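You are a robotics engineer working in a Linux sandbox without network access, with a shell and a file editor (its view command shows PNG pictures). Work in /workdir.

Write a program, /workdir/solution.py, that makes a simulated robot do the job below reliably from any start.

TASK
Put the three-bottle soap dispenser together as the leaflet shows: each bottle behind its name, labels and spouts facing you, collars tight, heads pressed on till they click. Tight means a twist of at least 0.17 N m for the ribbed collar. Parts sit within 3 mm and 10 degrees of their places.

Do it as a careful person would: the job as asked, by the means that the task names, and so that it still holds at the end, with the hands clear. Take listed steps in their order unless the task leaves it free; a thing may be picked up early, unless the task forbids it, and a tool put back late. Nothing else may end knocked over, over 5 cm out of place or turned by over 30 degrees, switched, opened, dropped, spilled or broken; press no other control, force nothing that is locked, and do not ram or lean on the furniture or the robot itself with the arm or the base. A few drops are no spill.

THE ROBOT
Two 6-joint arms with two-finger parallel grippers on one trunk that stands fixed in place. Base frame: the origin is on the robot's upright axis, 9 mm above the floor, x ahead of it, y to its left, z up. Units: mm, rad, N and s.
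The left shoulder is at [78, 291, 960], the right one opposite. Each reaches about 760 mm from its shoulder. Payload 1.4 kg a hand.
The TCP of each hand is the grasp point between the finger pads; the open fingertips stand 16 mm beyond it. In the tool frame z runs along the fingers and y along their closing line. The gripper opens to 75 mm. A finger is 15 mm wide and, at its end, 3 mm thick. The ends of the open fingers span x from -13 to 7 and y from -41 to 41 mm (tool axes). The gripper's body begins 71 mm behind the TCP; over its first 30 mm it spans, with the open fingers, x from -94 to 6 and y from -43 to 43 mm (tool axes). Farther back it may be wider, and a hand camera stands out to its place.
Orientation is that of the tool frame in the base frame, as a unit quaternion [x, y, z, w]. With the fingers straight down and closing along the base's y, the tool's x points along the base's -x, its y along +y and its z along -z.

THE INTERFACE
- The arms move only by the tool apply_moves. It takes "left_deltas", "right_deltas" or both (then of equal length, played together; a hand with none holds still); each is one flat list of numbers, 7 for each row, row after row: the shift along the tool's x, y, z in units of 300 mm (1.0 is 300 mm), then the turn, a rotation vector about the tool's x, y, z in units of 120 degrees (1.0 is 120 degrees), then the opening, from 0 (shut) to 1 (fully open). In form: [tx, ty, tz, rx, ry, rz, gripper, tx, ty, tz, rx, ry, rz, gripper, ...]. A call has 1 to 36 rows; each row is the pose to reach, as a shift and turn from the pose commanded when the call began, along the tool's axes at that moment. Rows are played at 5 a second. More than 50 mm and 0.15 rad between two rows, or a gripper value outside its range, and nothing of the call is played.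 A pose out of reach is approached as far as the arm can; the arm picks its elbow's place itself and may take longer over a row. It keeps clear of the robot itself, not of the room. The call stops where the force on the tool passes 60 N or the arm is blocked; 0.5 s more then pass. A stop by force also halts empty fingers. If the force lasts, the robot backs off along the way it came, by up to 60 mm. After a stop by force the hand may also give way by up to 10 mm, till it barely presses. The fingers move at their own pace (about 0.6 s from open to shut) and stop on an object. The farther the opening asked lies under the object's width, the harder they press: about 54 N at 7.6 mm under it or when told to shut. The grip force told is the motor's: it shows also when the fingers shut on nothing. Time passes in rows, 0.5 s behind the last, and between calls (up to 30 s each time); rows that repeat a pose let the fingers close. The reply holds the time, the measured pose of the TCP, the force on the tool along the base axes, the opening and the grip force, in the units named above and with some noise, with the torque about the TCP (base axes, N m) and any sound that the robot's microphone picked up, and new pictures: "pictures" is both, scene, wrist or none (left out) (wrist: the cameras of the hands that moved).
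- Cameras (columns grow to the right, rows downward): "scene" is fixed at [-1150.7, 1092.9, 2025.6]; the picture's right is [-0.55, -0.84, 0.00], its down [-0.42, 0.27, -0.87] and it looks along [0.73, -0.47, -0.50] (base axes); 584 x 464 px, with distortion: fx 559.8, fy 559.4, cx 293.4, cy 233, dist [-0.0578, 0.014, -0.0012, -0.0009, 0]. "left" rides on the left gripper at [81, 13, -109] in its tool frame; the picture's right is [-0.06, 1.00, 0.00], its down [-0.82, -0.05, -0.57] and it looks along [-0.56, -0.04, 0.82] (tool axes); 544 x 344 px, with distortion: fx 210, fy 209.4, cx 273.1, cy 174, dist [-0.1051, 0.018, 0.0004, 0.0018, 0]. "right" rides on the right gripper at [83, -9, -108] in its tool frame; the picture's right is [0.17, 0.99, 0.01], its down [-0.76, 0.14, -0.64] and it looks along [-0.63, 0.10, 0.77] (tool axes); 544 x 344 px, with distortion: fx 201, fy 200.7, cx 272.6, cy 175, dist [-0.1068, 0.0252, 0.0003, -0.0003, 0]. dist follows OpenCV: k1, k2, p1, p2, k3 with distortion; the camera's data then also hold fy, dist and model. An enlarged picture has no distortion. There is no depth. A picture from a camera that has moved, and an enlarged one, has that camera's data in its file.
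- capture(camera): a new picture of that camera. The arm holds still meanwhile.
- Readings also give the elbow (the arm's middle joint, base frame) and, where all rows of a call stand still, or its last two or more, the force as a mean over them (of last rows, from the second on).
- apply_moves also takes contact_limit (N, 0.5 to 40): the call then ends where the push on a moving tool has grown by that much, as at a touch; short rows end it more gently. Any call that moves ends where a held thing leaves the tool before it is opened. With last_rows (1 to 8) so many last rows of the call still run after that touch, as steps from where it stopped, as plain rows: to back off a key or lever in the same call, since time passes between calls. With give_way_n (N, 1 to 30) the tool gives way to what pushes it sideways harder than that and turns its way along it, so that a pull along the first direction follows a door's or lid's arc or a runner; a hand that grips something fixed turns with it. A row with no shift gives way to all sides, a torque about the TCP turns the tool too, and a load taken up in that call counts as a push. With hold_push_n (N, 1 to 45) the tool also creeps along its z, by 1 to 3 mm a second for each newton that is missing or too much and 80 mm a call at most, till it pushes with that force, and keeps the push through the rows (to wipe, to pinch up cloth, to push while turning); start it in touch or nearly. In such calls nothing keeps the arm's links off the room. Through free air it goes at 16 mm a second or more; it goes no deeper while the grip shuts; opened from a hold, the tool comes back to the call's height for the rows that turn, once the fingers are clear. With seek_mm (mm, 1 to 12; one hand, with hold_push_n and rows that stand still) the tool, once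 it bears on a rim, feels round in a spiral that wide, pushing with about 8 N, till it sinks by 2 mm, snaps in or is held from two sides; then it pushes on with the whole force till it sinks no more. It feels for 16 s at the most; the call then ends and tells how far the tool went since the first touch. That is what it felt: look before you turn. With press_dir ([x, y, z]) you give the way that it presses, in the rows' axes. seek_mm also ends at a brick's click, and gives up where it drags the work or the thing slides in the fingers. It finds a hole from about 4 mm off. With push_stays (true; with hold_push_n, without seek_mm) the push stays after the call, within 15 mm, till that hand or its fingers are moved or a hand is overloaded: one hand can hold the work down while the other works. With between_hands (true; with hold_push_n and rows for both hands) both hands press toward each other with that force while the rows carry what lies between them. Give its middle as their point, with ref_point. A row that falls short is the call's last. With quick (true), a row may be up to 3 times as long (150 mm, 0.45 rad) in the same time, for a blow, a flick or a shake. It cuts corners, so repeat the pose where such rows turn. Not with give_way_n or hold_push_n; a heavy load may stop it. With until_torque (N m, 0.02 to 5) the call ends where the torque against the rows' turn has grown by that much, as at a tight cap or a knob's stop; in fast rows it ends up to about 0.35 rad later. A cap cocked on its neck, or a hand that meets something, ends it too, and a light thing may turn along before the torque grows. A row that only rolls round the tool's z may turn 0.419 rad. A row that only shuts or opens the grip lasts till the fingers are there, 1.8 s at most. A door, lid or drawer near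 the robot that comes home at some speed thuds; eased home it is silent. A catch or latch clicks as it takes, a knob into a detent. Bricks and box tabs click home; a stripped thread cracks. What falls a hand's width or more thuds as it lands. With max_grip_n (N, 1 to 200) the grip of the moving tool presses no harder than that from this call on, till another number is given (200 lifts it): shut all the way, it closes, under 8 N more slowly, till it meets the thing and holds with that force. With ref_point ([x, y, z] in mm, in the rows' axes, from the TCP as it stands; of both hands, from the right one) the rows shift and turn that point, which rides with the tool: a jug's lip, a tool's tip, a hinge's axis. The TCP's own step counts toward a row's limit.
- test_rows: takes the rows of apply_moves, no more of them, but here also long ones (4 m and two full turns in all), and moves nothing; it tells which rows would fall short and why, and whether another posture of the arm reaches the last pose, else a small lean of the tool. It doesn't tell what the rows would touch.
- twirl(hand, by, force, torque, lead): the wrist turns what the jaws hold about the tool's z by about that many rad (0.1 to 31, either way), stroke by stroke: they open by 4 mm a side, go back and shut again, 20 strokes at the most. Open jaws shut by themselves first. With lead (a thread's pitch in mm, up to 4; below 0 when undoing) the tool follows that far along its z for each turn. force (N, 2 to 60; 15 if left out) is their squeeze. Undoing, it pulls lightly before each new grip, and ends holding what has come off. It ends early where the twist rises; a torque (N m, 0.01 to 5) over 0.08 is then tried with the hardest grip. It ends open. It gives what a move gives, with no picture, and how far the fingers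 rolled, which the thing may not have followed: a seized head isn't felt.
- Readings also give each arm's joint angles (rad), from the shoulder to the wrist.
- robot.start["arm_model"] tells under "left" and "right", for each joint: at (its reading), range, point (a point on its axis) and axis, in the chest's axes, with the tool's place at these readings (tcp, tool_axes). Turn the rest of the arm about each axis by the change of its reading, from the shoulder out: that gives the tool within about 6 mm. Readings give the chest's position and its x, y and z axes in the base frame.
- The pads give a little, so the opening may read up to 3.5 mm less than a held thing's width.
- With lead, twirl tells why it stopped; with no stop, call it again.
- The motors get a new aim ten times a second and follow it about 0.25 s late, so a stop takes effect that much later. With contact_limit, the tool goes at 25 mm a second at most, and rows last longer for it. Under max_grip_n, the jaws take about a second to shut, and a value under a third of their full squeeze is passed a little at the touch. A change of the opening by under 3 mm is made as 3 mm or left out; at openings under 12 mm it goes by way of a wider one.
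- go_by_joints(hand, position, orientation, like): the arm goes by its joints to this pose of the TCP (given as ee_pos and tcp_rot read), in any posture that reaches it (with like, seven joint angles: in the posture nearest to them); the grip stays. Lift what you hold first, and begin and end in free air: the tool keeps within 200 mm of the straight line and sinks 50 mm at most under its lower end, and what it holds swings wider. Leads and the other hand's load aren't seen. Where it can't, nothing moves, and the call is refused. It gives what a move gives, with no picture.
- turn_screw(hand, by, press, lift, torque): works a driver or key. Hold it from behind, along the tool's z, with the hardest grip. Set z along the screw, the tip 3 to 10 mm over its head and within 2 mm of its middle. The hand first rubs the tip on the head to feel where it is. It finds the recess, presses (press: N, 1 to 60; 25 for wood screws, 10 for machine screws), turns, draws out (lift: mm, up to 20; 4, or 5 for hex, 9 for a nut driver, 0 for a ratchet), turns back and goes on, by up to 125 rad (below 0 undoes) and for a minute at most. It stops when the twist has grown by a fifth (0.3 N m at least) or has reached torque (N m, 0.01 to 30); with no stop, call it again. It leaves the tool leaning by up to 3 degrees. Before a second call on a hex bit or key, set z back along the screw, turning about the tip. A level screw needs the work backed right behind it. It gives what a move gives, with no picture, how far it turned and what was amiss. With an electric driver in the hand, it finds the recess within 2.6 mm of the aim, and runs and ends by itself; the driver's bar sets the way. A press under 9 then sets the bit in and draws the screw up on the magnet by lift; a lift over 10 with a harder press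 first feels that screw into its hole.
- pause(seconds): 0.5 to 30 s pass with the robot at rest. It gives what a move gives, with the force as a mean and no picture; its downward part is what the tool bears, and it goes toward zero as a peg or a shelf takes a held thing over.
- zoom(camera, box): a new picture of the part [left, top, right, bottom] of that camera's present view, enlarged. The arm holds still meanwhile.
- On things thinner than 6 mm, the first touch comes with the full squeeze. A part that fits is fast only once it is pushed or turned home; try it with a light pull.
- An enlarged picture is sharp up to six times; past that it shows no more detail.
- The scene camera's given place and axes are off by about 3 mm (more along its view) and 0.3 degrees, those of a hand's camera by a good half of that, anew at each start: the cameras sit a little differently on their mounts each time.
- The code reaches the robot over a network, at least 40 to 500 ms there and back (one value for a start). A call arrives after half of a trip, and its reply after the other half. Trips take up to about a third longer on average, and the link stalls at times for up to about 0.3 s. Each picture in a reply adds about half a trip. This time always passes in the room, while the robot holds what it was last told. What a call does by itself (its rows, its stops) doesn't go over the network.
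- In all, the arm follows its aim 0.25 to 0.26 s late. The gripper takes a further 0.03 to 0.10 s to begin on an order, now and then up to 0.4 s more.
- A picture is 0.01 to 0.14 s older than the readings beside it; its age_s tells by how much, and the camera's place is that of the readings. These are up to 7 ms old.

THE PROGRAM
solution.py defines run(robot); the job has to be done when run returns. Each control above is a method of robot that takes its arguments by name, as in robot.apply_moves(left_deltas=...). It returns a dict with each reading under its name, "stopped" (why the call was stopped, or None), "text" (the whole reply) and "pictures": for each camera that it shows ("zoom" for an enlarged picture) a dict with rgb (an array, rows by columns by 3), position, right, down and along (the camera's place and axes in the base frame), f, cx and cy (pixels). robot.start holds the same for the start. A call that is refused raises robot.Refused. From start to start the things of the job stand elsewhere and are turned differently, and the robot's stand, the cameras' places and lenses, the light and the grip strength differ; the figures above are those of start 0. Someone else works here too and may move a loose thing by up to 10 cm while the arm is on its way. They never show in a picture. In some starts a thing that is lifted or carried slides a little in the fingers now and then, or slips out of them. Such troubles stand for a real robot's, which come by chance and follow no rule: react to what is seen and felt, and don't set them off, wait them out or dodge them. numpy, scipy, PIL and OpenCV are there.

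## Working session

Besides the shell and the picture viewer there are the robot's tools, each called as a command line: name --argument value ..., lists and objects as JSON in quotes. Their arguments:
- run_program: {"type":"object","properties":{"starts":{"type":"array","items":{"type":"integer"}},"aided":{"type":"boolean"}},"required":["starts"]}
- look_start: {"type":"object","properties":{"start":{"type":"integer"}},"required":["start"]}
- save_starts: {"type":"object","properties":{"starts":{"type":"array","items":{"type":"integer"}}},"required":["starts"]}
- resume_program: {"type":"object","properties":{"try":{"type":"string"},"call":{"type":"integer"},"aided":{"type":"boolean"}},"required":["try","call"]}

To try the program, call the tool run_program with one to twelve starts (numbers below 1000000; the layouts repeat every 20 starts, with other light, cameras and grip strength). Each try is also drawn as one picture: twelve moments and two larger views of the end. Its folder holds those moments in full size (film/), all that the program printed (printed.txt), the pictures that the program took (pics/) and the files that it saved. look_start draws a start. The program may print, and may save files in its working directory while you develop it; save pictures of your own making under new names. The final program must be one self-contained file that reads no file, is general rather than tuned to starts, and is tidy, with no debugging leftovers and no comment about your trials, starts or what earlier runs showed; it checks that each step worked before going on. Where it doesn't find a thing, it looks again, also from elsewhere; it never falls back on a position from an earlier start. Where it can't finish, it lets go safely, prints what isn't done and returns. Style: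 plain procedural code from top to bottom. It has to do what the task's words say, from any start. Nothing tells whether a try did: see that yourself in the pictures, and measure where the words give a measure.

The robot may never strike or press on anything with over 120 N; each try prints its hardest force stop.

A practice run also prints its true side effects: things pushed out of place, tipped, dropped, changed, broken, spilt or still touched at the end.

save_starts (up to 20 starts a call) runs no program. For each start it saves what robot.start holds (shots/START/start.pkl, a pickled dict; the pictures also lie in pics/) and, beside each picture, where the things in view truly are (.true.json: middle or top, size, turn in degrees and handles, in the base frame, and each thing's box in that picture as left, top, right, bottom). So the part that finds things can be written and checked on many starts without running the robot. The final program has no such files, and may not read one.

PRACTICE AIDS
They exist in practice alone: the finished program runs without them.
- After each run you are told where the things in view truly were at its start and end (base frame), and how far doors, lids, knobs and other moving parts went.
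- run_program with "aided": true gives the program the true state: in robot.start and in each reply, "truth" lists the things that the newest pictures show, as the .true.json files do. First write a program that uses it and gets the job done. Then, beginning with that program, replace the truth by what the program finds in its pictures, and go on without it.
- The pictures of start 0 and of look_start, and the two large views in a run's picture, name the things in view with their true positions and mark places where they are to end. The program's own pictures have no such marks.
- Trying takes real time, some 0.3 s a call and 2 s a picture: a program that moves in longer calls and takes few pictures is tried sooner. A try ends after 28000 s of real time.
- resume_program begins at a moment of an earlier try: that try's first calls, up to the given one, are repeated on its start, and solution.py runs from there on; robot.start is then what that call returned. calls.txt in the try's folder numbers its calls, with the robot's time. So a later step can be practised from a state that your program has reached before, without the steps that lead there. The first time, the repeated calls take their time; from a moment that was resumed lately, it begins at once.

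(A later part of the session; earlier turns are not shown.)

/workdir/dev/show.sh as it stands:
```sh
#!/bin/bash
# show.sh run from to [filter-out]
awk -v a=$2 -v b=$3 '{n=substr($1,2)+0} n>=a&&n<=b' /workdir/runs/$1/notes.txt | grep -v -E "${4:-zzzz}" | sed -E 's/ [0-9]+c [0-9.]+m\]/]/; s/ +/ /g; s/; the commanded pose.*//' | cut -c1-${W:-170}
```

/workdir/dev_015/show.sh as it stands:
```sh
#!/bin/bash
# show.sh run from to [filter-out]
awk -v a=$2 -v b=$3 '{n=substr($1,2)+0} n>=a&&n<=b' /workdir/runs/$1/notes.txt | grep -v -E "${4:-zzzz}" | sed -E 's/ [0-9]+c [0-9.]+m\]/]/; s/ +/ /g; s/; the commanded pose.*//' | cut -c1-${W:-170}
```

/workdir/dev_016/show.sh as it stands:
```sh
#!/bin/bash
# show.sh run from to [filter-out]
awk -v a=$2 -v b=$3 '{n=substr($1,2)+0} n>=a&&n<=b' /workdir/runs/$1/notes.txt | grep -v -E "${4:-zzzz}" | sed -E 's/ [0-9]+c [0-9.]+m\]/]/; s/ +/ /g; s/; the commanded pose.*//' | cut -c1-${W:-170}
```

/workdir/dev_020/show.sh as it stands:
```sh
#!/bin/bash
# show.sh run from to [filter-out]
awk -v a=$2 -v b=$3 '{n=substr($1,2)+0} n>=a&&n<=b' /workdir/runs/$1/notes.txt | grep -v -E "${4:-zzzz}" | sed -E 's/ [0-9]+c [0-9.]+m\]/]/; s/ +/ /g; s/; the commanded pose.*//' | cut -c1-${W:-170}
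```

run_program --starts '[1002,1003,1009,1011,1013,1016,1017,1019,1000,1005,1010,1014]' --aided false

```text
start 1002: the program ran to its end; ended at 2031 s after 767 calls; force stops 0; side effects: none; picture: runs/021_start1002/film.png
truly, at the start (base frame, mm): square shampoo bottle middle [418.0, 348.0, 800.0], turned -176.0 degrees; pump stem middle [657.0, -172.0, 813.0], turned 58.0 degrees; square conditioner bottle middle [460.0, 263.0, 800.0], turned 161.0 degrees; pump stem middle [661.0, -219.0, 813.0], turned 104.0 degrees; square body soap bottle middle [436.0, 442.0, 800.0], turned 129.0 degrees; pump stem middle [666.0, -267.0, 813.0], turned -42.0 degrees; neck plate middle [608.0, 359.0, 755.0], turned 103.0 degrees; ribbed collar middle [533.0, -169.0, 748.0], turned -73.0 degrees; pump head middle [432.0, -174.0, 751.0], turned -60.0 degrees; ribbed collar middle [558.0, -208.0, 748.0], turned -32.0 degrees; pump head middle [426.0, -248.0, 751.0], turned -150.0 degrees; ribbed collar middle [542.0, -285.0, 748.0], turned -73.0 degrees; pump head middle [473.0, -326.0, 751.0], turned 128.0 degrees; dispenser holder middle [525.0, 66.0, 804.0], turned -85.0 degrees; dispenser kit board middle [525.0, 66.0, 791.0], turned -85.0 degrees
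truly, at the end (base frame, mm): square shampoo bottle middle [518.0, 134.0, 814.0], turned -85.0 degrees; pump stem middle [519.0, 134.0, 839.0], turned 81.0 degrees; square conditioner bottle middle [525.0, 66.0, 814.0], turned -85.0 degrees; pump stem middle [525.0, 67.0, 839.0], turned 131.0 degrees; square body soap bottle middle [531.0, -1.0, 814.0], turned -85.0 degrees; pump stem middle [531.0, 0.0, 839.0], turned -10.0 degrees; neck plate middle [525.0, 66.0, 856.0], turned 95.0 degrees; ribbed collar middle [518.0, 134.0, 872.0], turned -35.0 degrees; pump head middle [508.0, 133.0, 907.0], turned -85.0 degrees; ribbed collar middle [525.0, 66.0, 872.0], turned 56.0 degrees; pump head middle [514.0, 66.0, 907.0], turned -83.0 degrees; ribbed collar middle [531.0, -1.0, 872.0], turned -25.0 degrees; pump head middle [520.0, -1.0, 907.0], turned -85.0 degrees
Trouble with the right bottle: the bottle isn't where it was
The dispenser is put together.

start 1003: the program ran to its end; ended at 1751 s after 699 calls; force stops 0; side effects: none; picture: runs/021_start1003/film.png
truly, at the start (base frame, mm): square shampoo bottle middle [477.0, 247.0, 809.0], turned 8.0 degrees; pump stem middle [627.0, -177.0, 822.0], turned 120.0 degrees; square conditioner bottle middle [481.0, 432.0, 809.0], turned -102.0 degrees; pump stem middle [625.0, -222.0, 822.0], turned -93.0 degrees; square body soap bottle middle [498.0, 323.0, 809.0], turned 30.0 degrees; pump stem middle [623.0, -267.0, 822.0], turned -146.0 degrees; neck plate middle [650.0, 333.0, 766.0], turned -121.0 degrees; ribbed collar middle [498.0, -136.0, 760.0], turned -35.0 degrees; pump head middle [410.0, -127.0, 762.0], turned -106.0 degrees; ribbed collar middle [522.0, -237.0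, 760.0], turned -105.0 degrees; pump head middle [408.0, -216.0, 762.0], turned -85.0 degrees; ribbed collar middle [525.0, -283.0, 760.0], turned 166.0 degrees; pump head middle [428.0, -266.0, 762.0], turned 153.0 degrees
truly, at the end (base frame, mm): square shampoo bottle middle [537.0, 128.0, 823.0], turned -93.0 degrees; pump stem middle [537.0, 129.0, 846.0], turned 130.0 degrees; square conditioner bottle middle [534.0, 65.0, 823.0], turned -93.0 degrees; pump stem middle [535.0, 64.0, 846.0], turned -93.0 degrees; square body soap bottle middle [531.0, 0.0, 823.0], turned -93.0 degrees; pump stem middle [531.0, 0.0, 846.0], turned -133.0 degrees; neck plate middle [534.0, 65.0, 862.0], turned -93.0 degrees; ribbed collar middle [537.0, 128.0, 877.0], turned -119.0 degrees; pump head middle [527.0, 129.0, 910.0], turned -92.0 degrees; ribbed collar middle [534.0, 65.0, 877.0], turned 131.0 degrees; pump head middle [525.0, 65.0, 910.0], turned -95.0 degrees; ribbed collar middle [531.0, 0.0, 877.0], turned 81.0 degrees; pump head middle [521.0, 0.0, 910.0], turned -93.0 degrees
The dispenser is put together.

start 1009: the program ran to its end; ended at 1303 s after 600 calls; force stops 0; side effects: none; picture: runs/021_start1009/film.png
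truly, at the start (base frame, mm): square shampoo bottle middle [136.0, 578.0, 814.0], turned 1.0 degrees; pump stem middle [565.0, 225.0, 826.0], turned 23.0 degrees; square conditioner bottle middle [85.0, 665.0, 814.0], turned -29.0 degrees; pump stem middle [589.0, 185.0, 826.0], turned -54.0 degrees; square body soap bottle middle [186.0, 511.0, 814.0], turned -31.0 degrees; pump stem middle [613.0, 145.0, 826.0], turned -84.0 degrees; neck plate middle [296.0, 676.0, 769.0], turned -78.0 degrees; ribbed collar middle [459.0, 198.0, 762.0], turned -41.0 degrees; pump head middle [358.0, 146.0, 764.0], turned -175.0 degrees; ribbed collar middle [497.0, 142.0, 762.0], turned -171.0 degrees; pump head middle [398.0, 85.0, 764.0], turned -39.0 degrees; ribbed collar middle [502.0, 40.0, 762.0], turned 98.0 degrees; pump head middle [445.0, -16.0, 764.0], turned 91.0 degrees; dispenser holder middle [345.0, 379.0, 817.0], turned -59.0 degrees; dispenser kit board middle [345.0, 379.0, 804.0], turned -59.0 degrees
truly, at the end (base frame, mm): square shampoo bottle middle [311.0, 437.0, 827.0], turned -59.0 degrees; pump stem middle [312.0, 436.0, 851.0], turned 19.0 degrees; square conditioner bottle middle [345.0, 379.0, 827.0], turned -59.0 degrees; pump stem middle [344.0, 379.0, 851.0], turned -65.0 degrees; square body soap bottle middle [380.0, 324.0, 827.0], turned -59.0 degrees; pump stem middle [379.0, 324.0, 851.0], turned -125.0 degrees; neck plate middle [345.0, 380.0, 868.0], turned 121.0 degrees; ribbed collar middle [311.0, 437.0, 884.0], turned -141.0 degrees; pump head middle [303.0, 431.0, 920.0], turned -59.0 degrees; ribbed collar middle [345.0, 379.0, 884.0], turned 26.0 degrees; pump head middle [336.0, 374.0, 919.0], turned -59.0 degrees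; ribbed collar middle [380.0, 324.0, 884.0], turned -72.0 degrees; pump head middle [370.0, 318.0, 918.0], turned -58.0 degrees; dispenser holder middle [345.0, 380.0, 817.0], turned -59.0 degrees; dispenser kit board middle [345.0, 380.0, 804.0], turned -59.0 degrees; dispenser leaflet middle [680.0, 458.0, 879.0], turned -56.0 degrees
Trouble with the middle bottle: a pose is out of reach
The dispenser is put together.

start 1011: the program ran to its end; ended at 1603 s after 643 calls; force stops 0; side effects: none; picture: runs/021_start1011/film.png
truly, at the start (base frame, mm): square shampoo bottle middle [494.0, 433.0, 801.0], turned 65.0 degrees; pump stem middle [554.0, -204.0, 814.0], turned -136.0 degrees; square conditioner bottle middle [458.0, 338.0, 801.0], turned -132.0 degrees; pump stem middle [546.0, -250.0, 814.0], turned -48.0 degrees; square body soap bottle middle [439.0, 256.0, 801.0], turned -141.0 degrees; pump stem middle [538.0, -296.0, 814.0], turned 83.0 degrees; neck plate middle [651.0, 308.0, 757.0], turned -105.0 degrees; ribbed collar middle [439.0, -174.0, 750.0], turned -91.0 degrees; pump head middle [374.0, -156.0, 753.0], turned -162.0 degrees; ribbed collar middle [420.0, -225.0, 750.0], turned -107.0 degrees; pump head middle [330.0, -234.0, 753.0], turned 79.0 degrees; ribbed collar middle [394.0, -307.0, 750.0], turned -169.0 degrees; pump head middle [309.0, -309.0, 753.0], turned 61.0 degrees; dispenser holder middle [491.0, 53.0, 805.0], turned -100.0 degrees; dispenser kit board middle [491.0, 53.0, 792.0], turned -100.0 degrees
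truly, at the end (base frame, mm): square shampoo bottle middle [502.0, 117.0, 815.0], turned -101.0 degrees; pump stem middle [502.0, 117.0, 839.0], turned -113.0 degrees; square conditioner bottle middle [491.0, 54.0, 815.0], turned -100.0 degrees; pump stem middle [491.0, 54.0, 839.0], turned 5.0 degrees; square body soap bottle middle [480.0, -11.0, 815.0], turned -100.0 degrees; pump stem middle [480.0, -11.0, 839.0], turned 114.0 degrees; neck plate middle [491.0, 53.0, 855.0], turned -100.0 degrees; ribbed collar middle [502.0, 117.0, 871.0], turned -89.0 degrees; pump head middle [492.0, 119.0, 905.0], turned -101.0 degrees; ribbed collar middle [491.0, 54.0, 871.0], turned -36.0 degrees; pump head middle [481.0, 55.0, 905.0], turned -100.0 degrees; ribbed collar middle [480.0, -11.0, 871.0], turned -92.0 degrees; pump head middle [470.0, -9.0, 905.0], turned -99.0 degrees
The dispenser is put together.

start 1013: the program ran to its end; ended at 1262 s after 608 calls; force stops 0; side effects: none; picture: runs/021_start1013/film.png
truly, at the start (base frame, mm): square shampoo bottle middle [378.0, 392.0, 803.0], turned 71.0 degrees; pump stem middle [631.0, -4.0, 816.0], turned -72.0 degrees; square conditioner bottle middle [362.0, 497.0, 803.0], turned -161.0 degrees; pump stem middle [639.0, -51.0, 816.0], turned -151.0 degrees; square body soap bottle middle [389.0, 590.0, 803.0], turned -132.0 degrees; pump stem middle [646.0, -98.0, 816.0], turned 46.0 degrees; neck plate middle [553.0, 525.0, 757.0], turned 89.0 degrees; ribbed collar middle [509.0, 21.0, 751.0], turned -41.0 degrees; pump head middle [415.0, -24.0, 753.0], turned -118.0 degrees; ribbed collar middle [532.0, -90.0, 751.0], turned 95.0 degrees; pump head middle [441.0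, -74.0, 753.0], turned 52.0 degrees; ribbed collar middle [510.0, -133.0, 751.0], turned -162.0 degrees; pump head middle [444.0, -138.0, 753.0], turned 21.0 degrees; dispenser holder middle [485.0, 227.0, 807.0], turned -81.0 degrees; dispenser kit board middle [485.0, 227.0, 793.0], turned -81.0 degrees
truly, at the end (base frame, mm): square shampoo bottle middle [475.0, 295.0, 817.0], turned -81.0 degrees; pump stem middle [475.0, 294.0, 842.0], turned 15.0 degrees; square conditioner bottle middle [484.0, 228.0, 817.0], turned -81.0 degrees; pump stem middle [484.0, 228.0, 842.0], turned -119.0 degrees; square body soap bottle middle [495.0, 160.0, 817.0], turned -81.0 degrees; pump stem middle [494.0, 160.0, 842.0], turned 54.0 degrees; neck plate middle [485.0, 228.0, 859.0], turned -82.0 degrees; ribbed collar middle [475.0, 295.0, 875.0], turned -128.0 degrees; pump head middle [464.0, 292.0, 910.0], turned -81.0 degrees; ribbed collar middle [484.0, 228.0, 875.0], turned 10.0 degrees; pump head middle [473.0, 226.0, 910.0], turned -82.0 degrees; ribbed collar middle [495.0, 160.0, 875.0], turned 101.0 degrees; pump head middle [484.0, 159.0, 910.0], turned -82.0 degrees; dispenser holder middle [485.0, 227.0, 807.0], turned -81.0 degrees; dispenser kit board middle [485.0, 227.0, 793.0], turned -81.0 degrees
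The dispenser is put together.

start 1016: the program ran to its end; ended at 1470 s after 684 calls; force stops 0; side effects: none; picture: runs/021_start1016/film.png
truly, at the start (base frame, mm): square shampoo bottle middle [440.0, 211.0, 796.0], turned -173.0 degrees; pump stem middle [606.0, -237.0, 808.0], turned 55.0 degrees; square conditioner bottle middle [447.0, 369.0, 796.0], turned 155.0 degrees; pump stem middle [605.0, -282.0, 808.0], turned 126.0 degrees; square body soap bottle middle [438.0, 276.0, 796.0], turned -167.0 degrees; pump stem middle [604.0, -327.0, 808.0], turned -70.0 degrees; neck plate middle [627.0, 276.0, 753.0], turned 75.0 degrees; ribbed collar middle [502.0, -202.0, 746.0], turned 29.0 degrees; pump head middle [389.0, -182.0, 748.0], turned 154.0 degrees; ribbed collar middle [485.0, -251.0, 746.0], turned -95.0 degrees; pump head middle [408.0, -264.0, 748.0], turned -67.0 degrees; ribbed collar middle [479.0, -379.0, 746.0], turned -4.0 degrees; pump head middle [379.0, -375.0, 748.0], turned 104.0 degrees; dispenser holder middle [508.0, 4.0, 800.0], turned -91.0 degrees; dispenser kit board middle [508.0, 4.0, 787.0], turned -91.0 degrees
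truly, at the end (base frame, mm): square shampoo bottle middle [509.0, 69.0, 809.0], turned -91.0 degrees; pump stem middle [510.0, 68.0, 833.0], turned 91.0 degrees; square conditioner bottle middle [507.0, 4.0, 809.0], turned -92.0 degrees; pump stem middle [507.0, 3.0, 833.0], turned 169.0 degrees; square body soap bottle middle [505.0, -61.0, 809.0], turned -91.0 degrees; pump stem middle [505.0, -61.0, 833.0], turned -49.0 degrees; neck plate middle [507.0, 5.0, 849.0], turned 88.0 degrees; ribbed collar middle [509.0, 69.0, 864.0], turned -179.0 degrees; pump head middle [500.0, 69.0, 898.0], turned -94.0 degrees; ribbed collar middle [507.0, 4.0, 864.0], turned 57.0 degrees; pump head middle [497.0, 4.0, 898.0], turned -91.0 degrees; ribbed collar middle [505.0, -61.0, 864.0], turned 159.0 degrees; pump head middle [495.0, -61.0, 898.0], turned -90.0 degrees
The dispenser is put together.

start 1017: the program ran to its end; ended at 1207 s after 583 calls; force stops 1, the hardest at 60 N; side effects: none; picture: runs/021_start1017/film.png
truly, at the start (base frame, mm): square shampoo bottle middle [64.0, 589.0, 800.0], turned -166.0 degrees; pump stem middle [559.0, 311.0, 813.0], turned 129.0 degrees; square conditioner bottle middle [127.0, 519.0, 800.0], turned -68.0 degrees; pump stem middle [590.0, 276.0, 813.0], turned -117.0 degrees; square body soap bottle middle [37.0, 666.0, 800.0], turned -166.0 degrees; pump stem middle [622.0, 240.0, 813.0], turned -72.0 degrees; neck plate middle [204.0, 710.0, 755.0], turned 132.0 degrees; ribbed collar middle [447.0, 246.0, 748.0], turned 134.0 degrees; pump head middle [397.0, 180.0, 750.0], turned -141.0 degrees; ribbed collar middle [487.0, 198.0, 748.0], turned 56.0 degrees; pump head middle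 [437.0, 153.0, 750.0], turned 179.0 degrees; ribbed collar middle [575.0, 142.0, 748.0], turned 42.0 degrees; pump head middle [489.0, 65.0, 750.0], turned 132.0 degrees; dispenser holder middle [311.0, 425.0, 804.0], turned -48.0 degrees; dispenser kit board middle [311.0, 425.0, 790.0], turned -48.0 degrees
truly, at the end (base frame, mm): square shampoo bottle middle [266.0, 475.0, 814.0], turned -48.0 degrees; pump stem middle [267.0, 476.0, 839.0], turned -138.0 degrees; square conditioner bottle middle [311.0, 426.0, 814.0], turned -48.0 degrees; pump stem middle [310.0, 426.0, 839.0], turned -43.0 degrees; square body soap bottle middle [356.0, 375.0, 814.0], turned -49.0 degrees; pump stem middle [355.0, 375.0, 839.0], turned 16.0 degrees; neck plate middle [311.0, 426.0, 856.0], turned -49.0 degrees; ribbed collar middle [266.0, 475.0, 872.0], turned -108.0 degrees; pump head middle [259.0, 469.0, 907.0], turned -50.0 degrees; ribbed collar middle [311.0, 426.0, 872.0], turned 138.0 degrees; pump head middle [302.0, 419.0, 907.0], turned -49.0 degrees; ribbed collar middle [356.0, 375.0, 872.0], turned 133.0 degrees; pump head middle [347.0, 368.0, 907.0], turned -49.0 degrees; dispenser holder middle [311.0, 426.0, 804.0], turned -48.0 degrees; dispenser kit board middle [311.0, 426.0, 790.0], turned -48.0 degrees; dispenser leaflet middle [543.0, 662.0, 865.0], turned -45.0 degrees
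While pressing: stopped in row 3 (left hand): the force on the tool passed its limit at 60 N (the readings are from after the stop); the commanded pose is now the measured one
The dispenser is put together.

start 1019: the program ran to its end; ended at 1619 s after 693 calls; force stops 0; side effects: none; picture: runs/021_start1019/film.png
truly, at the start (base frame, mm): square shampoo bottle middle [412.0, 238.0, 817.0], turned 168.0 degrees; pump stem middle [588.0, -212.0, 830.0], turned -104.0 degrees; square conditioner bottle middle [418.0, 315.0, 817.0], turned -79.0 degrees; pump stem middle [587.0, -260.0, 830.0], turned 179.0 degrees; square body soap bottle middle [390.0, 388.0, 817.0], turned 37.0 degrees; pump stem middle [587.0, -307.0, 830.0], turned 172.0 degrees; neck plate middle [603.0, 328.0, 771.0], turned 87.0 degrees; ribbed collar middle [469.0, -204.0, 764.0], turned -7.0 degrees; pump head middle [372.0, -196.0, 767.0], turned -68.0 degrees; ribbed collar middle [436.0, -257.0, 764.0], turned -112.0 degrees; pump head middle [360.0, -255.0, 767.0], turned 103.0 degrees; ribbed collar middle [479.0, -309.0, 764.0], turned -139.0 degrees; pump head middle [386.0, -311.0, 767.0], turned 171.0 degrees; dispenser holder middle [481.0, 39.0, 821.0], turned -91.0 degrees; dispenser kit board middle [481.0, 39.0, 807.0], turned -91.0 degrees
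truly, at the end (base frame, mm): square shampoo bottle middle [481.0, 107.0, 831.0], turned -91.0 degrees; pump stem middle [481.0, 108.0, 855.0], turned -95.0 degrees; square conditioner bottle middle [480.0, 39.0, 831.0], turned -91.0 degrees; pump stem middle [480.0, 40.0, 855.0], turned -156.0 degrees; square body soap bottle middle [480.0, -28.0, 831.0], turned -92.0 degrees; pump stem middle [479.0, -29.0, 855.0], turned 149.0 degrees; neck plate middle [481.0, 39.0, 872.0], turned 90.0 degrees; ribbed collar middle [481.0, 107.0, 888.0], turned -180.0 degrees; pump head middle [471.0, 108.0, 923.0], turned -92.0 degrees; ribbed collar middle [480.0, 39.0, 888.0], turned 3.0 degrees; pump head middle [470.0, 40.0, 923.0], turned -89.0 degrees; ribbed collar middle [480.0, -28.0, 888.0], turned 19.0 degrees; pump head middle [469.0, -29.0, 923.0], turned -91.0 degrees
The dispenser is put together.

start 1000: the program ran to its end; ended at 1451 s after 671 calls; force stops 0; side effects: none; picture: runs/021_start1000/film.png
truly, at the start (base frame, mm): square shampoo bottle middle [453.0, 461.0, 795.0], turned -34.0 degrees; pump stem middle [568.0, -120.0, 807.0], turned 73.0 degrees; square conditioner bottle middle [403.0, 322.0, 795.0], turned 21.0 degrees; pump stem middle [566.0, -165.0, 807.0], turned -64.0 degrees; square body soap bottle middle [450.0, 394.0, 795.0], turned 165.0 degrees; pump stem middle [563.0, -209.0, 807.0], turned -93.0 degrees; neck plate middle [605.0, 389.0, 752.0], turned 84.0 degrees; ribbed collar middle [462.0, -94.0, 746.0], turned 135.0 degrees; pump head middle [378.0, -98.0, 748.0], turned 104.0 degrees; ribbed collar middle [436.0, -191.0, 746.0], turned 60.0 degrees; pump head middle [377.0, -155.0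, 748.0], turned -132.0 degrees; ribbed collar middle [471.0, -224.0, 746.0], turned 38.0 degrees; pump head middle [355.0, -223.0, 748.0], turned -155.0 degrees; dispenser holder middle [479.0, 121.0, 799.0], turned -93.0 degrees; dispenser kit board middle [479.0, 121.0, 786.0], turned -93.0 degrees
truly, at the end (base frame, mm): square shampoo bottle middle [483.0, 185.0, 809.0], turned -95.0 degrees; pump stem middle [483.0, 185.0, 832.0], turned 128.0 degrees; square conditioner bottle middle [479.0, 121.0, 809.0], turned -95.0 degrees; pump stem middle [479.0, 122.0, 832.0], turned -50.0 degrees; square body soap bottle middle [475.0, 58.0, 809.0], turned -93.0 degrees; pump stem middle [475.0, 59.0, 832.0], turned -68.0 degrees; neck plate middle [479.0, 122.0, 848.0], turned 87.0 degrees; ribbed collar middle [483.0, 185.0, 863.0], turned -18.0 degrees; pump head middle [473.0, 186.0, 896.0], turned -93.0 degrees; ribbed collar middle [479.0, 121.0, 863.0], turned -89.0 degrees; pump head middle [470.0, 122.0, 896.0], turned -94.0 degrees; ribbed collar middle [475.0, 58.0, 863.0], turned -108.0 degrees; pump head middle [465.0, 60.0, 896.0], turned -94.0 degrees
Trouble with the left bottle: stopped in row 13 (left hand): the held thing left the tool; the commanded pose is now the measured one
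The dispenser is put together.

start 1005: the program ran to its end; ended at 1645 s after 627 calls; force stops 0; side effects: none; picture: runs/021_start1005/film.png
truly, at the start (base frame, mm): square shampoo bottle middle [325.0, 562.0, 804.0], turned 116.0 degrees; pump stem middle [611.0, 78.0, 817.0], turned -160.0 degrees; square conditioner bottle middle [356.0, 435.0, 804.0], turned -62.0 degrees; pump stem middle [620.0, 32.0, 817.0], turned 74.0 degrees; square body soap bottle middle [309.0, 637.0, 804.0], turned -76.0 degrees; pump stem middle [610.0, -31.0, 816.0], turned 70.0 degrees; neck plate middle [510.0, 588.0, 760.0], turned 117.0 degrees; ribbed collar middle [507.0, 57.0, 753.0], turned -34.0 degrees; pump head middle [440.0, 71.0, 756.0], turned 93.0 degrees; ribbed collar middle [493.0, -12.0, 753.0], turned 88.0 degrees; pump head middle [416.0, 8.0, 756.0], turned -151.0 degrees; ribbed collar middle [537.0, -49.0, 753.0], turned 58.0 degrees; pump head middle [437.0, -109.0, 756.0], turned -54.0 degrees; dispenser holder middle [458.0, 296.0, 808.0], turned -79.0 degrees; dispenser kit board middle [458.0, 296.0, 795.0], turned -79.0 degrees
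truly, at the end (base frame, mm): square shampoo bottle middle [445.0, 361.0, 818.0], turned -79.0 degrees; pump stem middle [445.0, 362.0, 842.0], turned -100.0 degrees; square conditioner bottle middle [458.0, 297.0, 818.0], turned -79.0 degrees; pump stem middle [457.0, 297.0, 842.0], turned 124.0 degrees; square body soap bottle middle [471.0, 232.0, 818.0], turned -79.0 degrees; pump stem middle [471.0, 231.0, 842.0], turned 119.0 degrees; neck plate middle [458.0, 297.0, 859.0], turned 101.0 degrees; ribbed collar middle [445.0, 361.0, 874.0], turned 135.0 degrees; pump head middle [435.0, 360.0, 909.0], turned -80.0 degrees; ribbed collar middle [458.0, 297.0, 874.0], turned -103.0 degrees; pump head middle [447.0, 295.0, 909.0], turned -78.0 degrees; ribbed collar middle [471.0, 232.0, 874.0], turned -142.0 degrees; pump head middle [461.0, 229.0, 909.0], turned -79.0 degrees; dispenser holder middle [458.0, 296.0, 808.0], turned -79.0 degrees; dispenser kit board middle [458.0, 296.0, 795.0], turned -79.0 degrees
Trouble with the right bottle: the stem lies differently
The dispenser is put together.

start 1010: the program ran to its end; ended at 1506 s after 700 calls; force stops 0; side effects: none; picture: runs/021_start1010/film.png
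truly, at the start (base frame, mm): square shampoo bottle middle [438.0, 264.0, 804.0], turned 174.0 degrees; pump stem middle [585.0, -159.0, 816.0], turned 68.0 degrees; square conditioner bottle middle [484.0, 351.0, 804.0], turned 52.0 degrees; pump stem middle [580.0, -205.0, 816.0], turned -96.0 degrees; square body soap bottle middle [469.0, 452.0, 804.0], turned 112.0 degrees; pump stem middle [576.0, -250.0, 816.0], turned 139.0 degrees; neck plate middle [645.0, 353.0, 760.0], turned 91.0 degrees; ribbed collar middle [469.0, -128.0, 754.0], turned -171.0 degrees; pump head middle [377.0, -133.0, 756.0], turned 45.0 degrees; ribbed collar middle [481.0, -182.0, 754.0], turned 110.0 degrees; pump head middle [374.0, -201.0, 756.0], turned -94.0 degrees; ribbed collar middle [448.0, -241.0, 754.0], turned -8.0 degrees; pump head middle [373.0, -271.0, 756.0], turned -111.0 degrees
truly, at the end (base frame, mm): square shampoo bottle middle [511.0, 152.0, 817.0], turned -97.0 degrees; pump stem middle [511.0, 152.0, 841.0], turned 72.0 degrees; square conditioner bottle middle [504.0, 89.0, 817.0], turned -96.0 degrees; pump stem middle [505.0, 89.0, 841.0], turned -74.0 degrees; square body soap bottle middle [498.0, 24.0, 817.0], turned -97.0 degrees; pump stem middle [498.0, 24.0, 841.0], turned 166.0 degrees; neck plate middle [505.0, 88.0, 857.0], turned 84.0 degrees; ribbed collar middle [511.0, 152.0, 872.0], turned 30.0 degrees; pump head middle [501.0, 154.0, 905.0], turned -97.0 degrees; ribbed collar middle [504.0, 89.0, 872.0], turned -16.0 degrees; pump head middle [495.0, 90.0, 905.0], turned -96.0 degrees; ribbed collar middle [498.0, 24.0, 872.0], turned -116.0 degrees; pump head middle [488.0, 25.0, 905.0], turned -96.0 degrees
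The dispenser is put together.

start 1014: the program ran to its end; ended at 1601 s after 742 calls; force stops 0; side effects: none; picture: runs/021_start1014/film.png
truly, at the start (base frame, mm): square shampoo bottle middle [452.0, 312.0, 805.0], turned 78.0 degrees; pump stem middle [633.0, -206.0, 817.0], turned -142.0 degrees; square conditioner bottle middle [447.0, 236.0, 805.0], turned -99.0 degrees; pump stem middle [635.0, -251.0, 817.0], turned -139.0 degrees; square body soap bottle middle [453.0, 386.0, 805.0], turned 176.0 degrees; pump stem middle [637.0, -297.0, 817.0], turned 142.0 degrees; neck plate middle [613.0, 305.0, 761.0], turned 100.0 degrees; ribbed collar middle [525.0, -174.0, 754.0], turned -5.0 degrees; pump head middle [446.0, -189.0, 757.0], turned -138.0 degrees; ribbed collar middle [525.0, -279.0, 754.0], turned -170.0 degrees; pump head middle [442.0, -272.0, 757.0], turned 162.0 degrees; ribbed collar middle [505.0, -340.0, 754.0], turned -164.0 degrees; pump head middle [428.0, -357.0, 757.0], turned 26.0 degrees; dispenser holder middle [518.0, 29.0, 809.0], turned -87.0 degrees; dispenser kit board middle [518.0, 29.0, 795.0], turned -87.0 degrees
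truly, at the end (base frame, mm): square shampoo bottle middle [515.0, 93.0, 818.0], turned -88.0 degrees; pump stem middle [515.0, 94.0, 842.0], turned -132.0 degrees; square conditioner bottle middle [519.0, 29.0, 818.0], turned -87.0 degrees; pump stem middle [519.0, 28.0, 842.0], turned -49.0 degrees; square body soap bottle middle [521.0, -36.0, 818.0], turned -87.0 degrees; pump stem middle [521.0, -36.0, 842.0], turned 180.0 degrees; neck plate middle [519.0, 29.0, 858.0], turned 93.0 degrees; ribbed collar middle [515.0, 93.0, 873.0], turned -162.0 degrees; pump head middle [505.0, 93.0, 907.0], turned -86.0 degrees; ribbed collar middle [519.0, 29.0, 873.0], turned 45.0 degrees; pump head middle [509.0, 28.0, 907.0], turned -87.0 degrees; ribbed collar middle [521.0, -36.0, 873.0], turned 60.0 degrees; pump head middle [511.0, -36.0, 907.0], turned -88.0 degrees
Trouble with the middle head: the head isn't where it was
The dispenser is put together.
```

```bash
cd /workdir && cp solution.py tmp/final_021.py && cp -r dev dev_021 && ls runs/021_start1017 && tail -5 runs/021_start1017/calls.txt | cut -c1-300; for r in runs/021_*; do echo $r $(grep -c -i snap $r/calls.txt) $(grep -c -i "torque" $r/calls.txt); done; grep -n -i -E "snap|force on|thud|crack" runs/021_start1017/calls.txt runs/021_start1009/calls.txt | cut -c1-260
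```

```text
calls.txt
film
film.png
pics
printed.txt
solution.py
579 1195.8 s zoom
580 1196.2 s capture
581 1196.3 s zoom
582 1201.0 s apply_moves
583 1207.4 s apply_moves
runs/021_start1000 0 0
runs/021_start1002 0 0
runs/021_start1003 0 0
runs/021_start1005 0 0
runs/021_start1009 0 0
runs/021_start1010 0 0
runs/021_start1011 0 0
runs/021_start1013 0 0
runs/021_start1014 0 0
runs/021_start1016 0 0
runs/021_start1017 0 0
runs/021_start1019 0 0
```

View /workdir/runs/021_start1009/film.png

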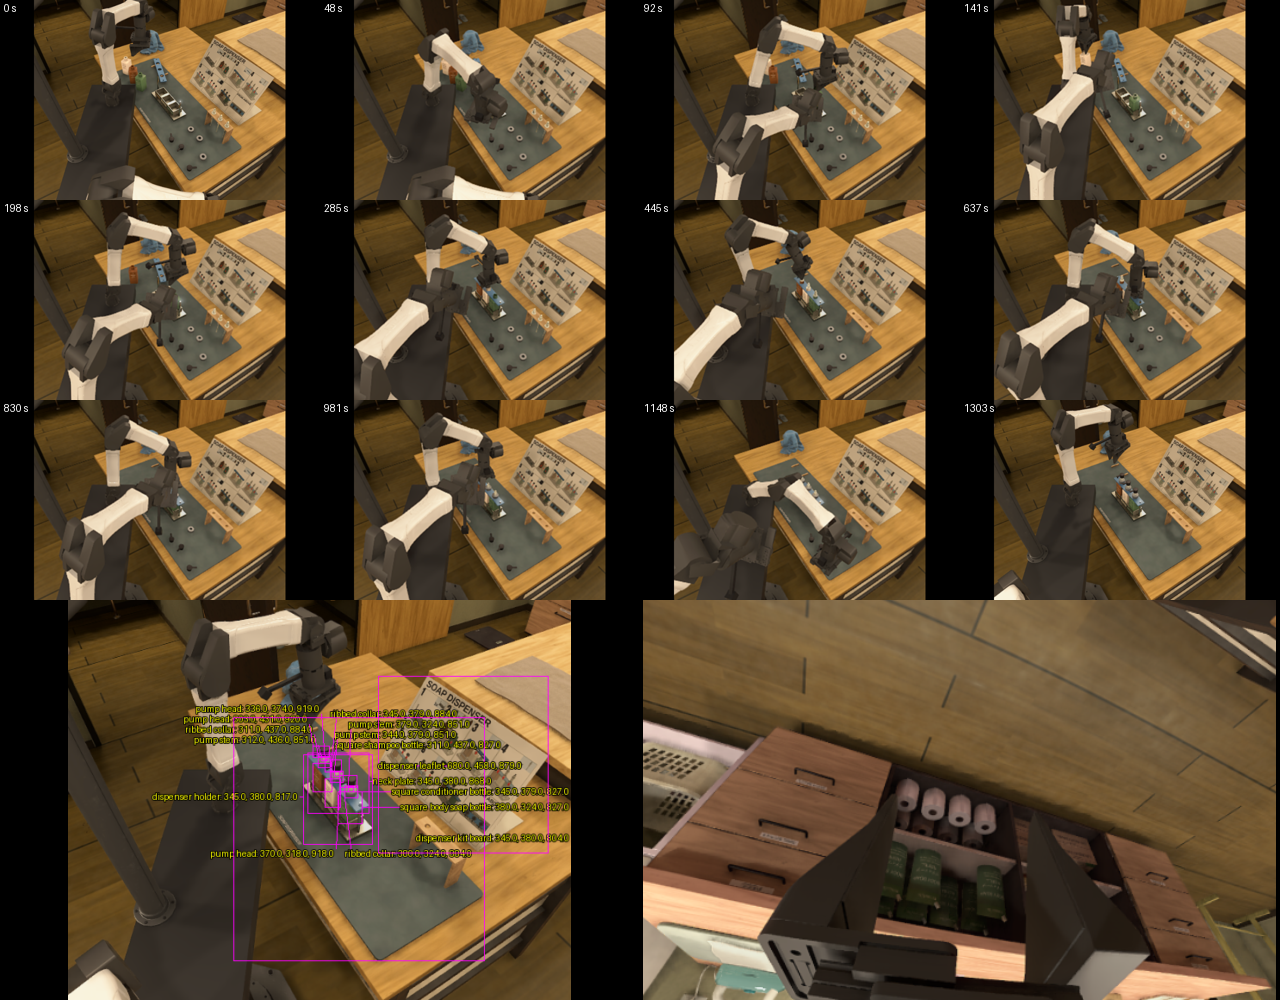

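```bash
cd /workdir && for s in 1017 1009; do awk '{d=$2-p; p=$2; printf "%s:%s%.1f ", $1, substr($4,1,1), d}' runs/021_start$s/calls.txt | tr ' ' '\n' | tail -135 | tr '\n' ' '; echo; echo; ls runs/021_start$s/pics | grep png | tail -32 | tr '\n' ' '; echo; done; cat dev/mont.py
```

```text
449:a9.8 450:a1.4 451:a7.9 452:a1.1 453:a2.0 454:a2.5 455:a1.6 456:a4.4 457:c0.1 458:z0.2 459:a3.1 460:a1.6 461:a2.9 462:a1.0 463:a1.4 464:a1.6 465:c0.1 466:z0.1 467:c0.4 468:z0.1 469:a6.3 470:a7.9 471:a0.8 472:c0.1 473:z0.1 474:a4.0 475:c0.1 476:z0.1 477:a3.1 478:a1.6 479:a1.6 480:a7.9 481:a1.8 482:c0.1 483:z0.1 484:c0.4 485:z0.1 486:a3.4 487:a2.0 488:a4.4 489:a1.8 490:a1.8 491:a1.7 492:a1.8 493:a1.8 494:a1.8 495:a1.8 496:a1.8 497:a2.0 498:a1.2 499:a0.9 500:a1.4 501:a1.6 502:c0.1 503:z0.1 504:c0.5 505:z0.1 506:a4.6 507:a7.6 508:c0.1 509:z0.1 510:a3.8 511:c0.1 512:z0.1 513:a3.1 514:a1.4 515:a1.6 516:a7.9 517:c0.1 518:z0.1 519:c0.4 520:z0.1 521:a3.3 522:a1.8 523:a4.5 524:a1.7 525:a1.8 526:a1.8 527:a1.8 528:a2.8 529:a1.8 530:a1.8 531:a1.8 532:a1.8 533:a1.8 534:a1.8 535:a1.8 536:a1.8 537:a1.8 538:a1.8 539:a1.8 540:a1.0 541:a1.4 542:a1.5 543:c0.1 544:z0.2 545:c0.4 546:z0.1 547:a4.7 548:a6.9 549:c0.0 550:z0.2 551:a3.7 552:c0.1 553:z0.1 554:a3.2 555:a1.4 556:a1.6 557:a6.6 558:c0.1 559:z0.2 560:c0.3 561:z0.2 562:a4.4 563:a1.8 564:a4.4 565:a1.7 566:a1.8 567:a1.8 568:a1.8 569:a1.8 570:a1.8 571:a1.8 572:a1.8 573:a1.8 574:a1.8 575:a1.0 576:a1.3 577:a1.6 578:c0.1 579:z0.1 580:c0.4 581:z0.1 582:a4.7 583:a6.4 

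535_left.png 536_zoom.png 537_right.png 538_zoom.png 555_left.png 556_zoom.png 557_right.png 558_zoom.png 562_left.png 563_zoom.png 565_left.png 566_zoom.png 571_left.png 572_zoom.png 573_right.png 574_zoom.png 598_left.png 599_zoom.png 600_right.png 601_zoom.png 604_left.png 605_zoom.png 607_left.png 608_zoom.png 613_left.png 614_zoom.png 615_right.png 616_zoom.png 634_left.png 635_zoom.png 636_right.png 637_zoom.png 
466:a1.4 467:a7.9 468:a0.8 469:c0.1 470:z0.1 471:a2.5 472:a8.1 473:a1.4 474:a7.8 475:a0.8 476:a2.8 477:a2.4 478:a8.1 479:a1.4 480:a7.7 481:a1.0 482:c0.1 483:z0.1 484:a3.1 485:a2.2 486:a8.0 487:a1.4 488:a7.8 489:a1.0 490:a2.3 491:a8.4 492:a1.4 493:a7.8 494:a0.8 495:c0.1 496:z0.1 497:a2.5 498:a7.1 499:a1.6 500:a4.5 501:c0.0 502:z0.2 503:a3.0 504:a1.7 505:a8.2 506:a1.0 507:a1.4 508:a1.6 509:c0.1 510:z0.1 511:c0.3 512:z0.2 513:a6.8 514:a7.9 515:a0.8 516:c0.1 517:z0.1 518:a3.8 519:c0.1 520:z0.1 521:a3.2 522:a2.8 523:a1.4 524:a1.6 525:a7.9 526:a2.7 527:c0.1 528:z0.2 529:c0.4 530:z0.2 531:a3.4 532:a2.0 533:a4.4 534:a1.8 535:a1.8 536:a1.8 537:a1.8 538:a1.0 539:a1.4 540:a1.7 541:c0.0 542:z0.2 543:c0.5 544:z0.1 545:a5.1 546:a5.5 547:c0.1 548:z0.2 549:a4.1 550:c0.1 551:z0.1 552:a1.8 553:a1.7 554:a5.9 555:c0.1 556:z0.1 557:c0.5 558:z0.1 559:a4.2 560:a2.2 561:a4.4 562:a1.8 563:a1.8 564:a1.8 565:a1.0 566:a1.4 567:a1.6 568:c0.1 569:z0.1 570:c0.5 571:z0.2 572:a4.7 573:a6.1 574:c0.1 575:z0.1 576:a4.0 577:c0.1 578:z0.2 579:a1.8 580:a1.6 581:a7.7 582:c0.1 583:z0.1 584:c0.5 585:z0.1 586:a3.5 587:a2.0 588:a7.1 589:a1.8 590:a1.8 591:a1.8 592:a1.0 593:a1.4 594:a1.8 595:c0.1 596:z0.1 597:c0.5 598:z0.2 599:a4.1 600:a6.4 

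582_left.png 583_zoom.png 584_right.png 585_zoom.png 596_left.png 597_zoom.png 598_right.png 599_zoom.png 602_left.png 603_zoom.png 606_left.png 607_zoom.png 611_left.png 612_zoom.png 613_right.png 614_zoom.png 624_left.png 625_zoom.png 626_right.png 627_zoom.png 630_left.png 631_zoom.png 633_left.png 634_zoom.png 638_left.png 639_zoom.png 640_right.png 641_zoom.png 652_left.png 653_zoom.png 654_right.png 655_zoom.png 
import sys
from PIL import Image, ImageDraw
def mont(files,out,cols=2,scale=1.0,label=True):
    ims=[Image.open(f).convert('RGB') if isinstance(f,str) else Image.fromarray(f) for f in files]
    ims=[i.resize((int(i.width*scale),int(i.height*scale)),Image.LANCZOS) for i in ims]
    w=max(i.width for i in ims);h=max(i.height for i in ims)
    rows=(len(ims)+cols-1)//cols
    M=Image.new('RGB',(w*cols,h*rows))
    for k,i in enumerate(ims):
        if label and isinstance(files[k],str):
            ImageDraw.Draw(i).text((2,2),'/'.join(files[k].split('/')[-3:]).replace('/pics',''),fill=(255,255,0))
        M.paste(i,((k%cols)*w,(k//cols)*h))
    M.save(out)
if __name__=='__main__':
    mont(sys.argv[4:],sys.argv[1],int(sys.argv[2]),float(sys.argv[3]))
```

```bash
cd /workdir && rm -f tmp/a.png && python3 dev/mont.py tmp/a.png 2 1.1 runs/021_start1009/pics/{599,627,655}_zoom.png runs/021_start1009/pics/654_right.png runs/021_start1017/pics/637_zoom.png runs/021_start1017/pics/636_right.png
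```

```text
(no output)
```

View /workdir/tmp/a.png

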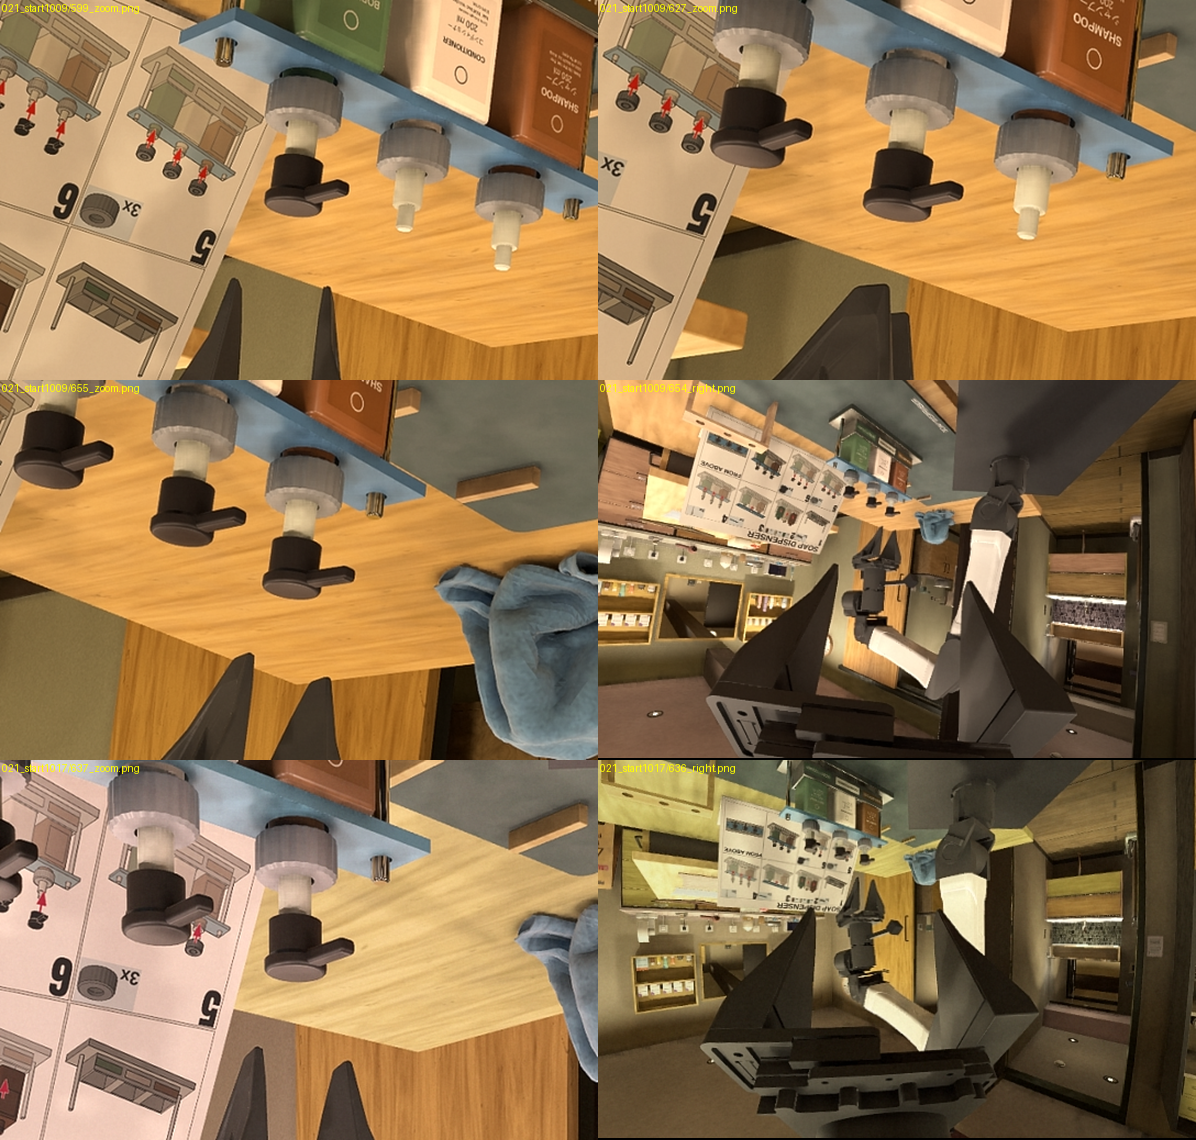

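```bash
cd /workdir && python3 - <<'E'
import glob,re
for f in sorted(glob.glob('runs/0*/notes.txt')):
    for l in open(f):
        if 'FINAL' in l:
            z=[m.split()[2] for m in re.findall(r'pumphe \[([^\]]*)\]',l)]
            if z and min(map(float,z))>150: print(f.split('/')[1],z,end=' | ')
E
echo; W=150 bash dev/show.sh 016_start309 0 999 | grep -E "press|snap|shoved|CONFIRM head"; cat dev/mkcp.py
```

```text
015_start201 ['158.4', '158.4', '158.4'] | 015_start202 ['157.7', '157.7', '157.7'] | 015_start203 ['157.8', '157.8', '158.9'] | 015_start204 ['159.3', '159.3', '159.3'] | 015_start206 ['158.4', '158.4', '158.4'] | 015_start210 ['157.', '157.', '157.'] | 015_start219 ['157.6', '157.6', '158.6'] | 016_start308 ['158.9', '158.9', '158.9'] | 016_start309 ['157.9', '157.9', '157.9'] | 016_start311 ['157.5', '157.5', '157.5'] | 016_start312 ['157.5', '157.5', '157.5'] | 016_start313 ['157.6', '157.6', '157.6'] | 016_start314 ['158.4', '158.4', '158.4'] | 016_start315 ['158.7', '158.7', '158.7'] | 016_start316 ['158.7', '158.7', '158.7'] | 016_start317 ['158.4', '158.4', '158.4'] | 016_start318 ['158.1', '158.1', '158.1'] | 019_start500 ['158.4', '158.4', '158.4'] | 019_start501 ['158.2', '158.2', '158.2'] | 019_start504 ['159.1', '159.1', '159.1'] | 019_start505 ['158.6', '158.6', '158.6'] | 019_start506 ['157.9', '157.9', '157.9'] | 019_start507 ['158.8', '158.8', '158.8'] | 019_start508 ['158.6', '158.6', '158.6'] | 019_start510 ['157.2', '157.2', '158.3'] | 019_start512 ['157.5', '157.5', '157.5'] | 019_start514 ['158.1', '158.1', '158.1'] | 019_start515 ['158.6', '158.6', '158.6'] | 019_start518 ['158.', '158.', '158.'] | 020_start514 ['158.1', '158.1', '158.1'] | 
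[546 1307s] press 8 [-0.4 0.45 4.89 -0.15 0.12 0.21] 23.7 [1.7 0.4 7.8]
[547 1309s] press 15 [-0.81 0.35 2.19 -0.45 0.32 0.14] 23.7 [ 1.7 0.8 12.4]
[548 1311s] TEXT apply_moves ['heard: snap']
[548 1311s] press 22 [-1.24 -0.11 -2.04 -0.75 0.54 0.24] 23.7 [ 2.8 0.6 17.8]
[549 1313s] shoved True [-0.85 -0.04 1.42 -0.63 0.45 0.32] 23.7
[556 1318s] CONFIRM head [-0.58 -0.87 0.07 0.07 0.6 -0.3 ] quality 0.77
[576 1368s] press 8 [ 0.64 -0.15 5.86 -0.26 0.23 -0.16] 23.7 [-1.2 -0.1 6.7]
[577 1370s] press 15 [ 0.08 -0.58 3.46 -0.61 0.26 -0.14] 23.7 [ 1. 0.8 11.4]
[578 1372s] press 22 [-0.85 -0.93 0.93 -0.87 0.29 -0.3 ] 23.7 [ 1. -0.7 16. ]
[579 1374s] shoved False [-0.29 -1.71 4.25 -0.6 0.31 -0.1 ] 23.7
[580 1376s] press 8 [ 0.15 -0.66 2.16 -0.39 0.18 -0.25] 23.7 [1.3 0.5 6.9]
[581 1378s] press 15 [ 0.2 -1.08 1.35 -0.52 0.31 -0.19] 23.7 [ 0.4 0.5 12.9]
[582 1380s] TEXT apply_moves ['heard: snap']
[582 1380s] press 22 [ 0.32 -1.81 -1.96 -0.78 0.5 -0.34] 23.7 [-0.5 0.4 18.1]
[583 1382s] shoved True [ 0.57 -0.26 0.37 -0.48 0.26 -0.11] 23.7
[590 1387s] CONFIRM head [-0.04 -0.32 0.33 -0.12 0.02 0.39] quality 0.78
[609 1434s] press 8 [ 0.01 0.51 5.3 -0.34 0.06 0.05] 23.7 [-0.9 0. 5.8]
[610 1436s] press 15 [-0.08 0.22 2.5 -0.45 0.08 -0.12] 23.7 [ 0.9 1.4 10.3]
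[611 1438s] TEXT apply_moves ['heard: snap']
[611 1438s] press 22 [-1.4 0.36 -1.2 -0.94 0.26 0.02] 23.7 [ 0. 0. 15.3]
[612 1440s] shoved True [-1.09 -0.12 2.81 -0.52 -0.04 0.18] 23.7
[619 1445s] CONFIRM head [-0.29 -0.38 0.35 -0.38 -0.19 -0.11] quality 0.84
"""mkcp.py RUN CALL FUNC: dump the state at the entry of FUNC at that call"""
import sys; sys.path.insert(0,'/workdir/dev')
from replay import *
run,n,fn=sys.argv[1],int(sys.argv[2]),sys.argv[3]
def patch(g):
    o=g[fn]
    def f(*a,**k):
        if g['STATE']['robot'].n==n:
            pickle.dump(({k:v for k,v in g['STATE'].items() if k!='robot'},g['ARMS'],g['THINGS']),open(f'/workdir/tmp/cp_{run[-3:]}_{n}.pkl','wb')); print('saved'); raise Stop()
        return o(*a,**k)
    g[fn]=f
upto(run,n,patch=patch)
```

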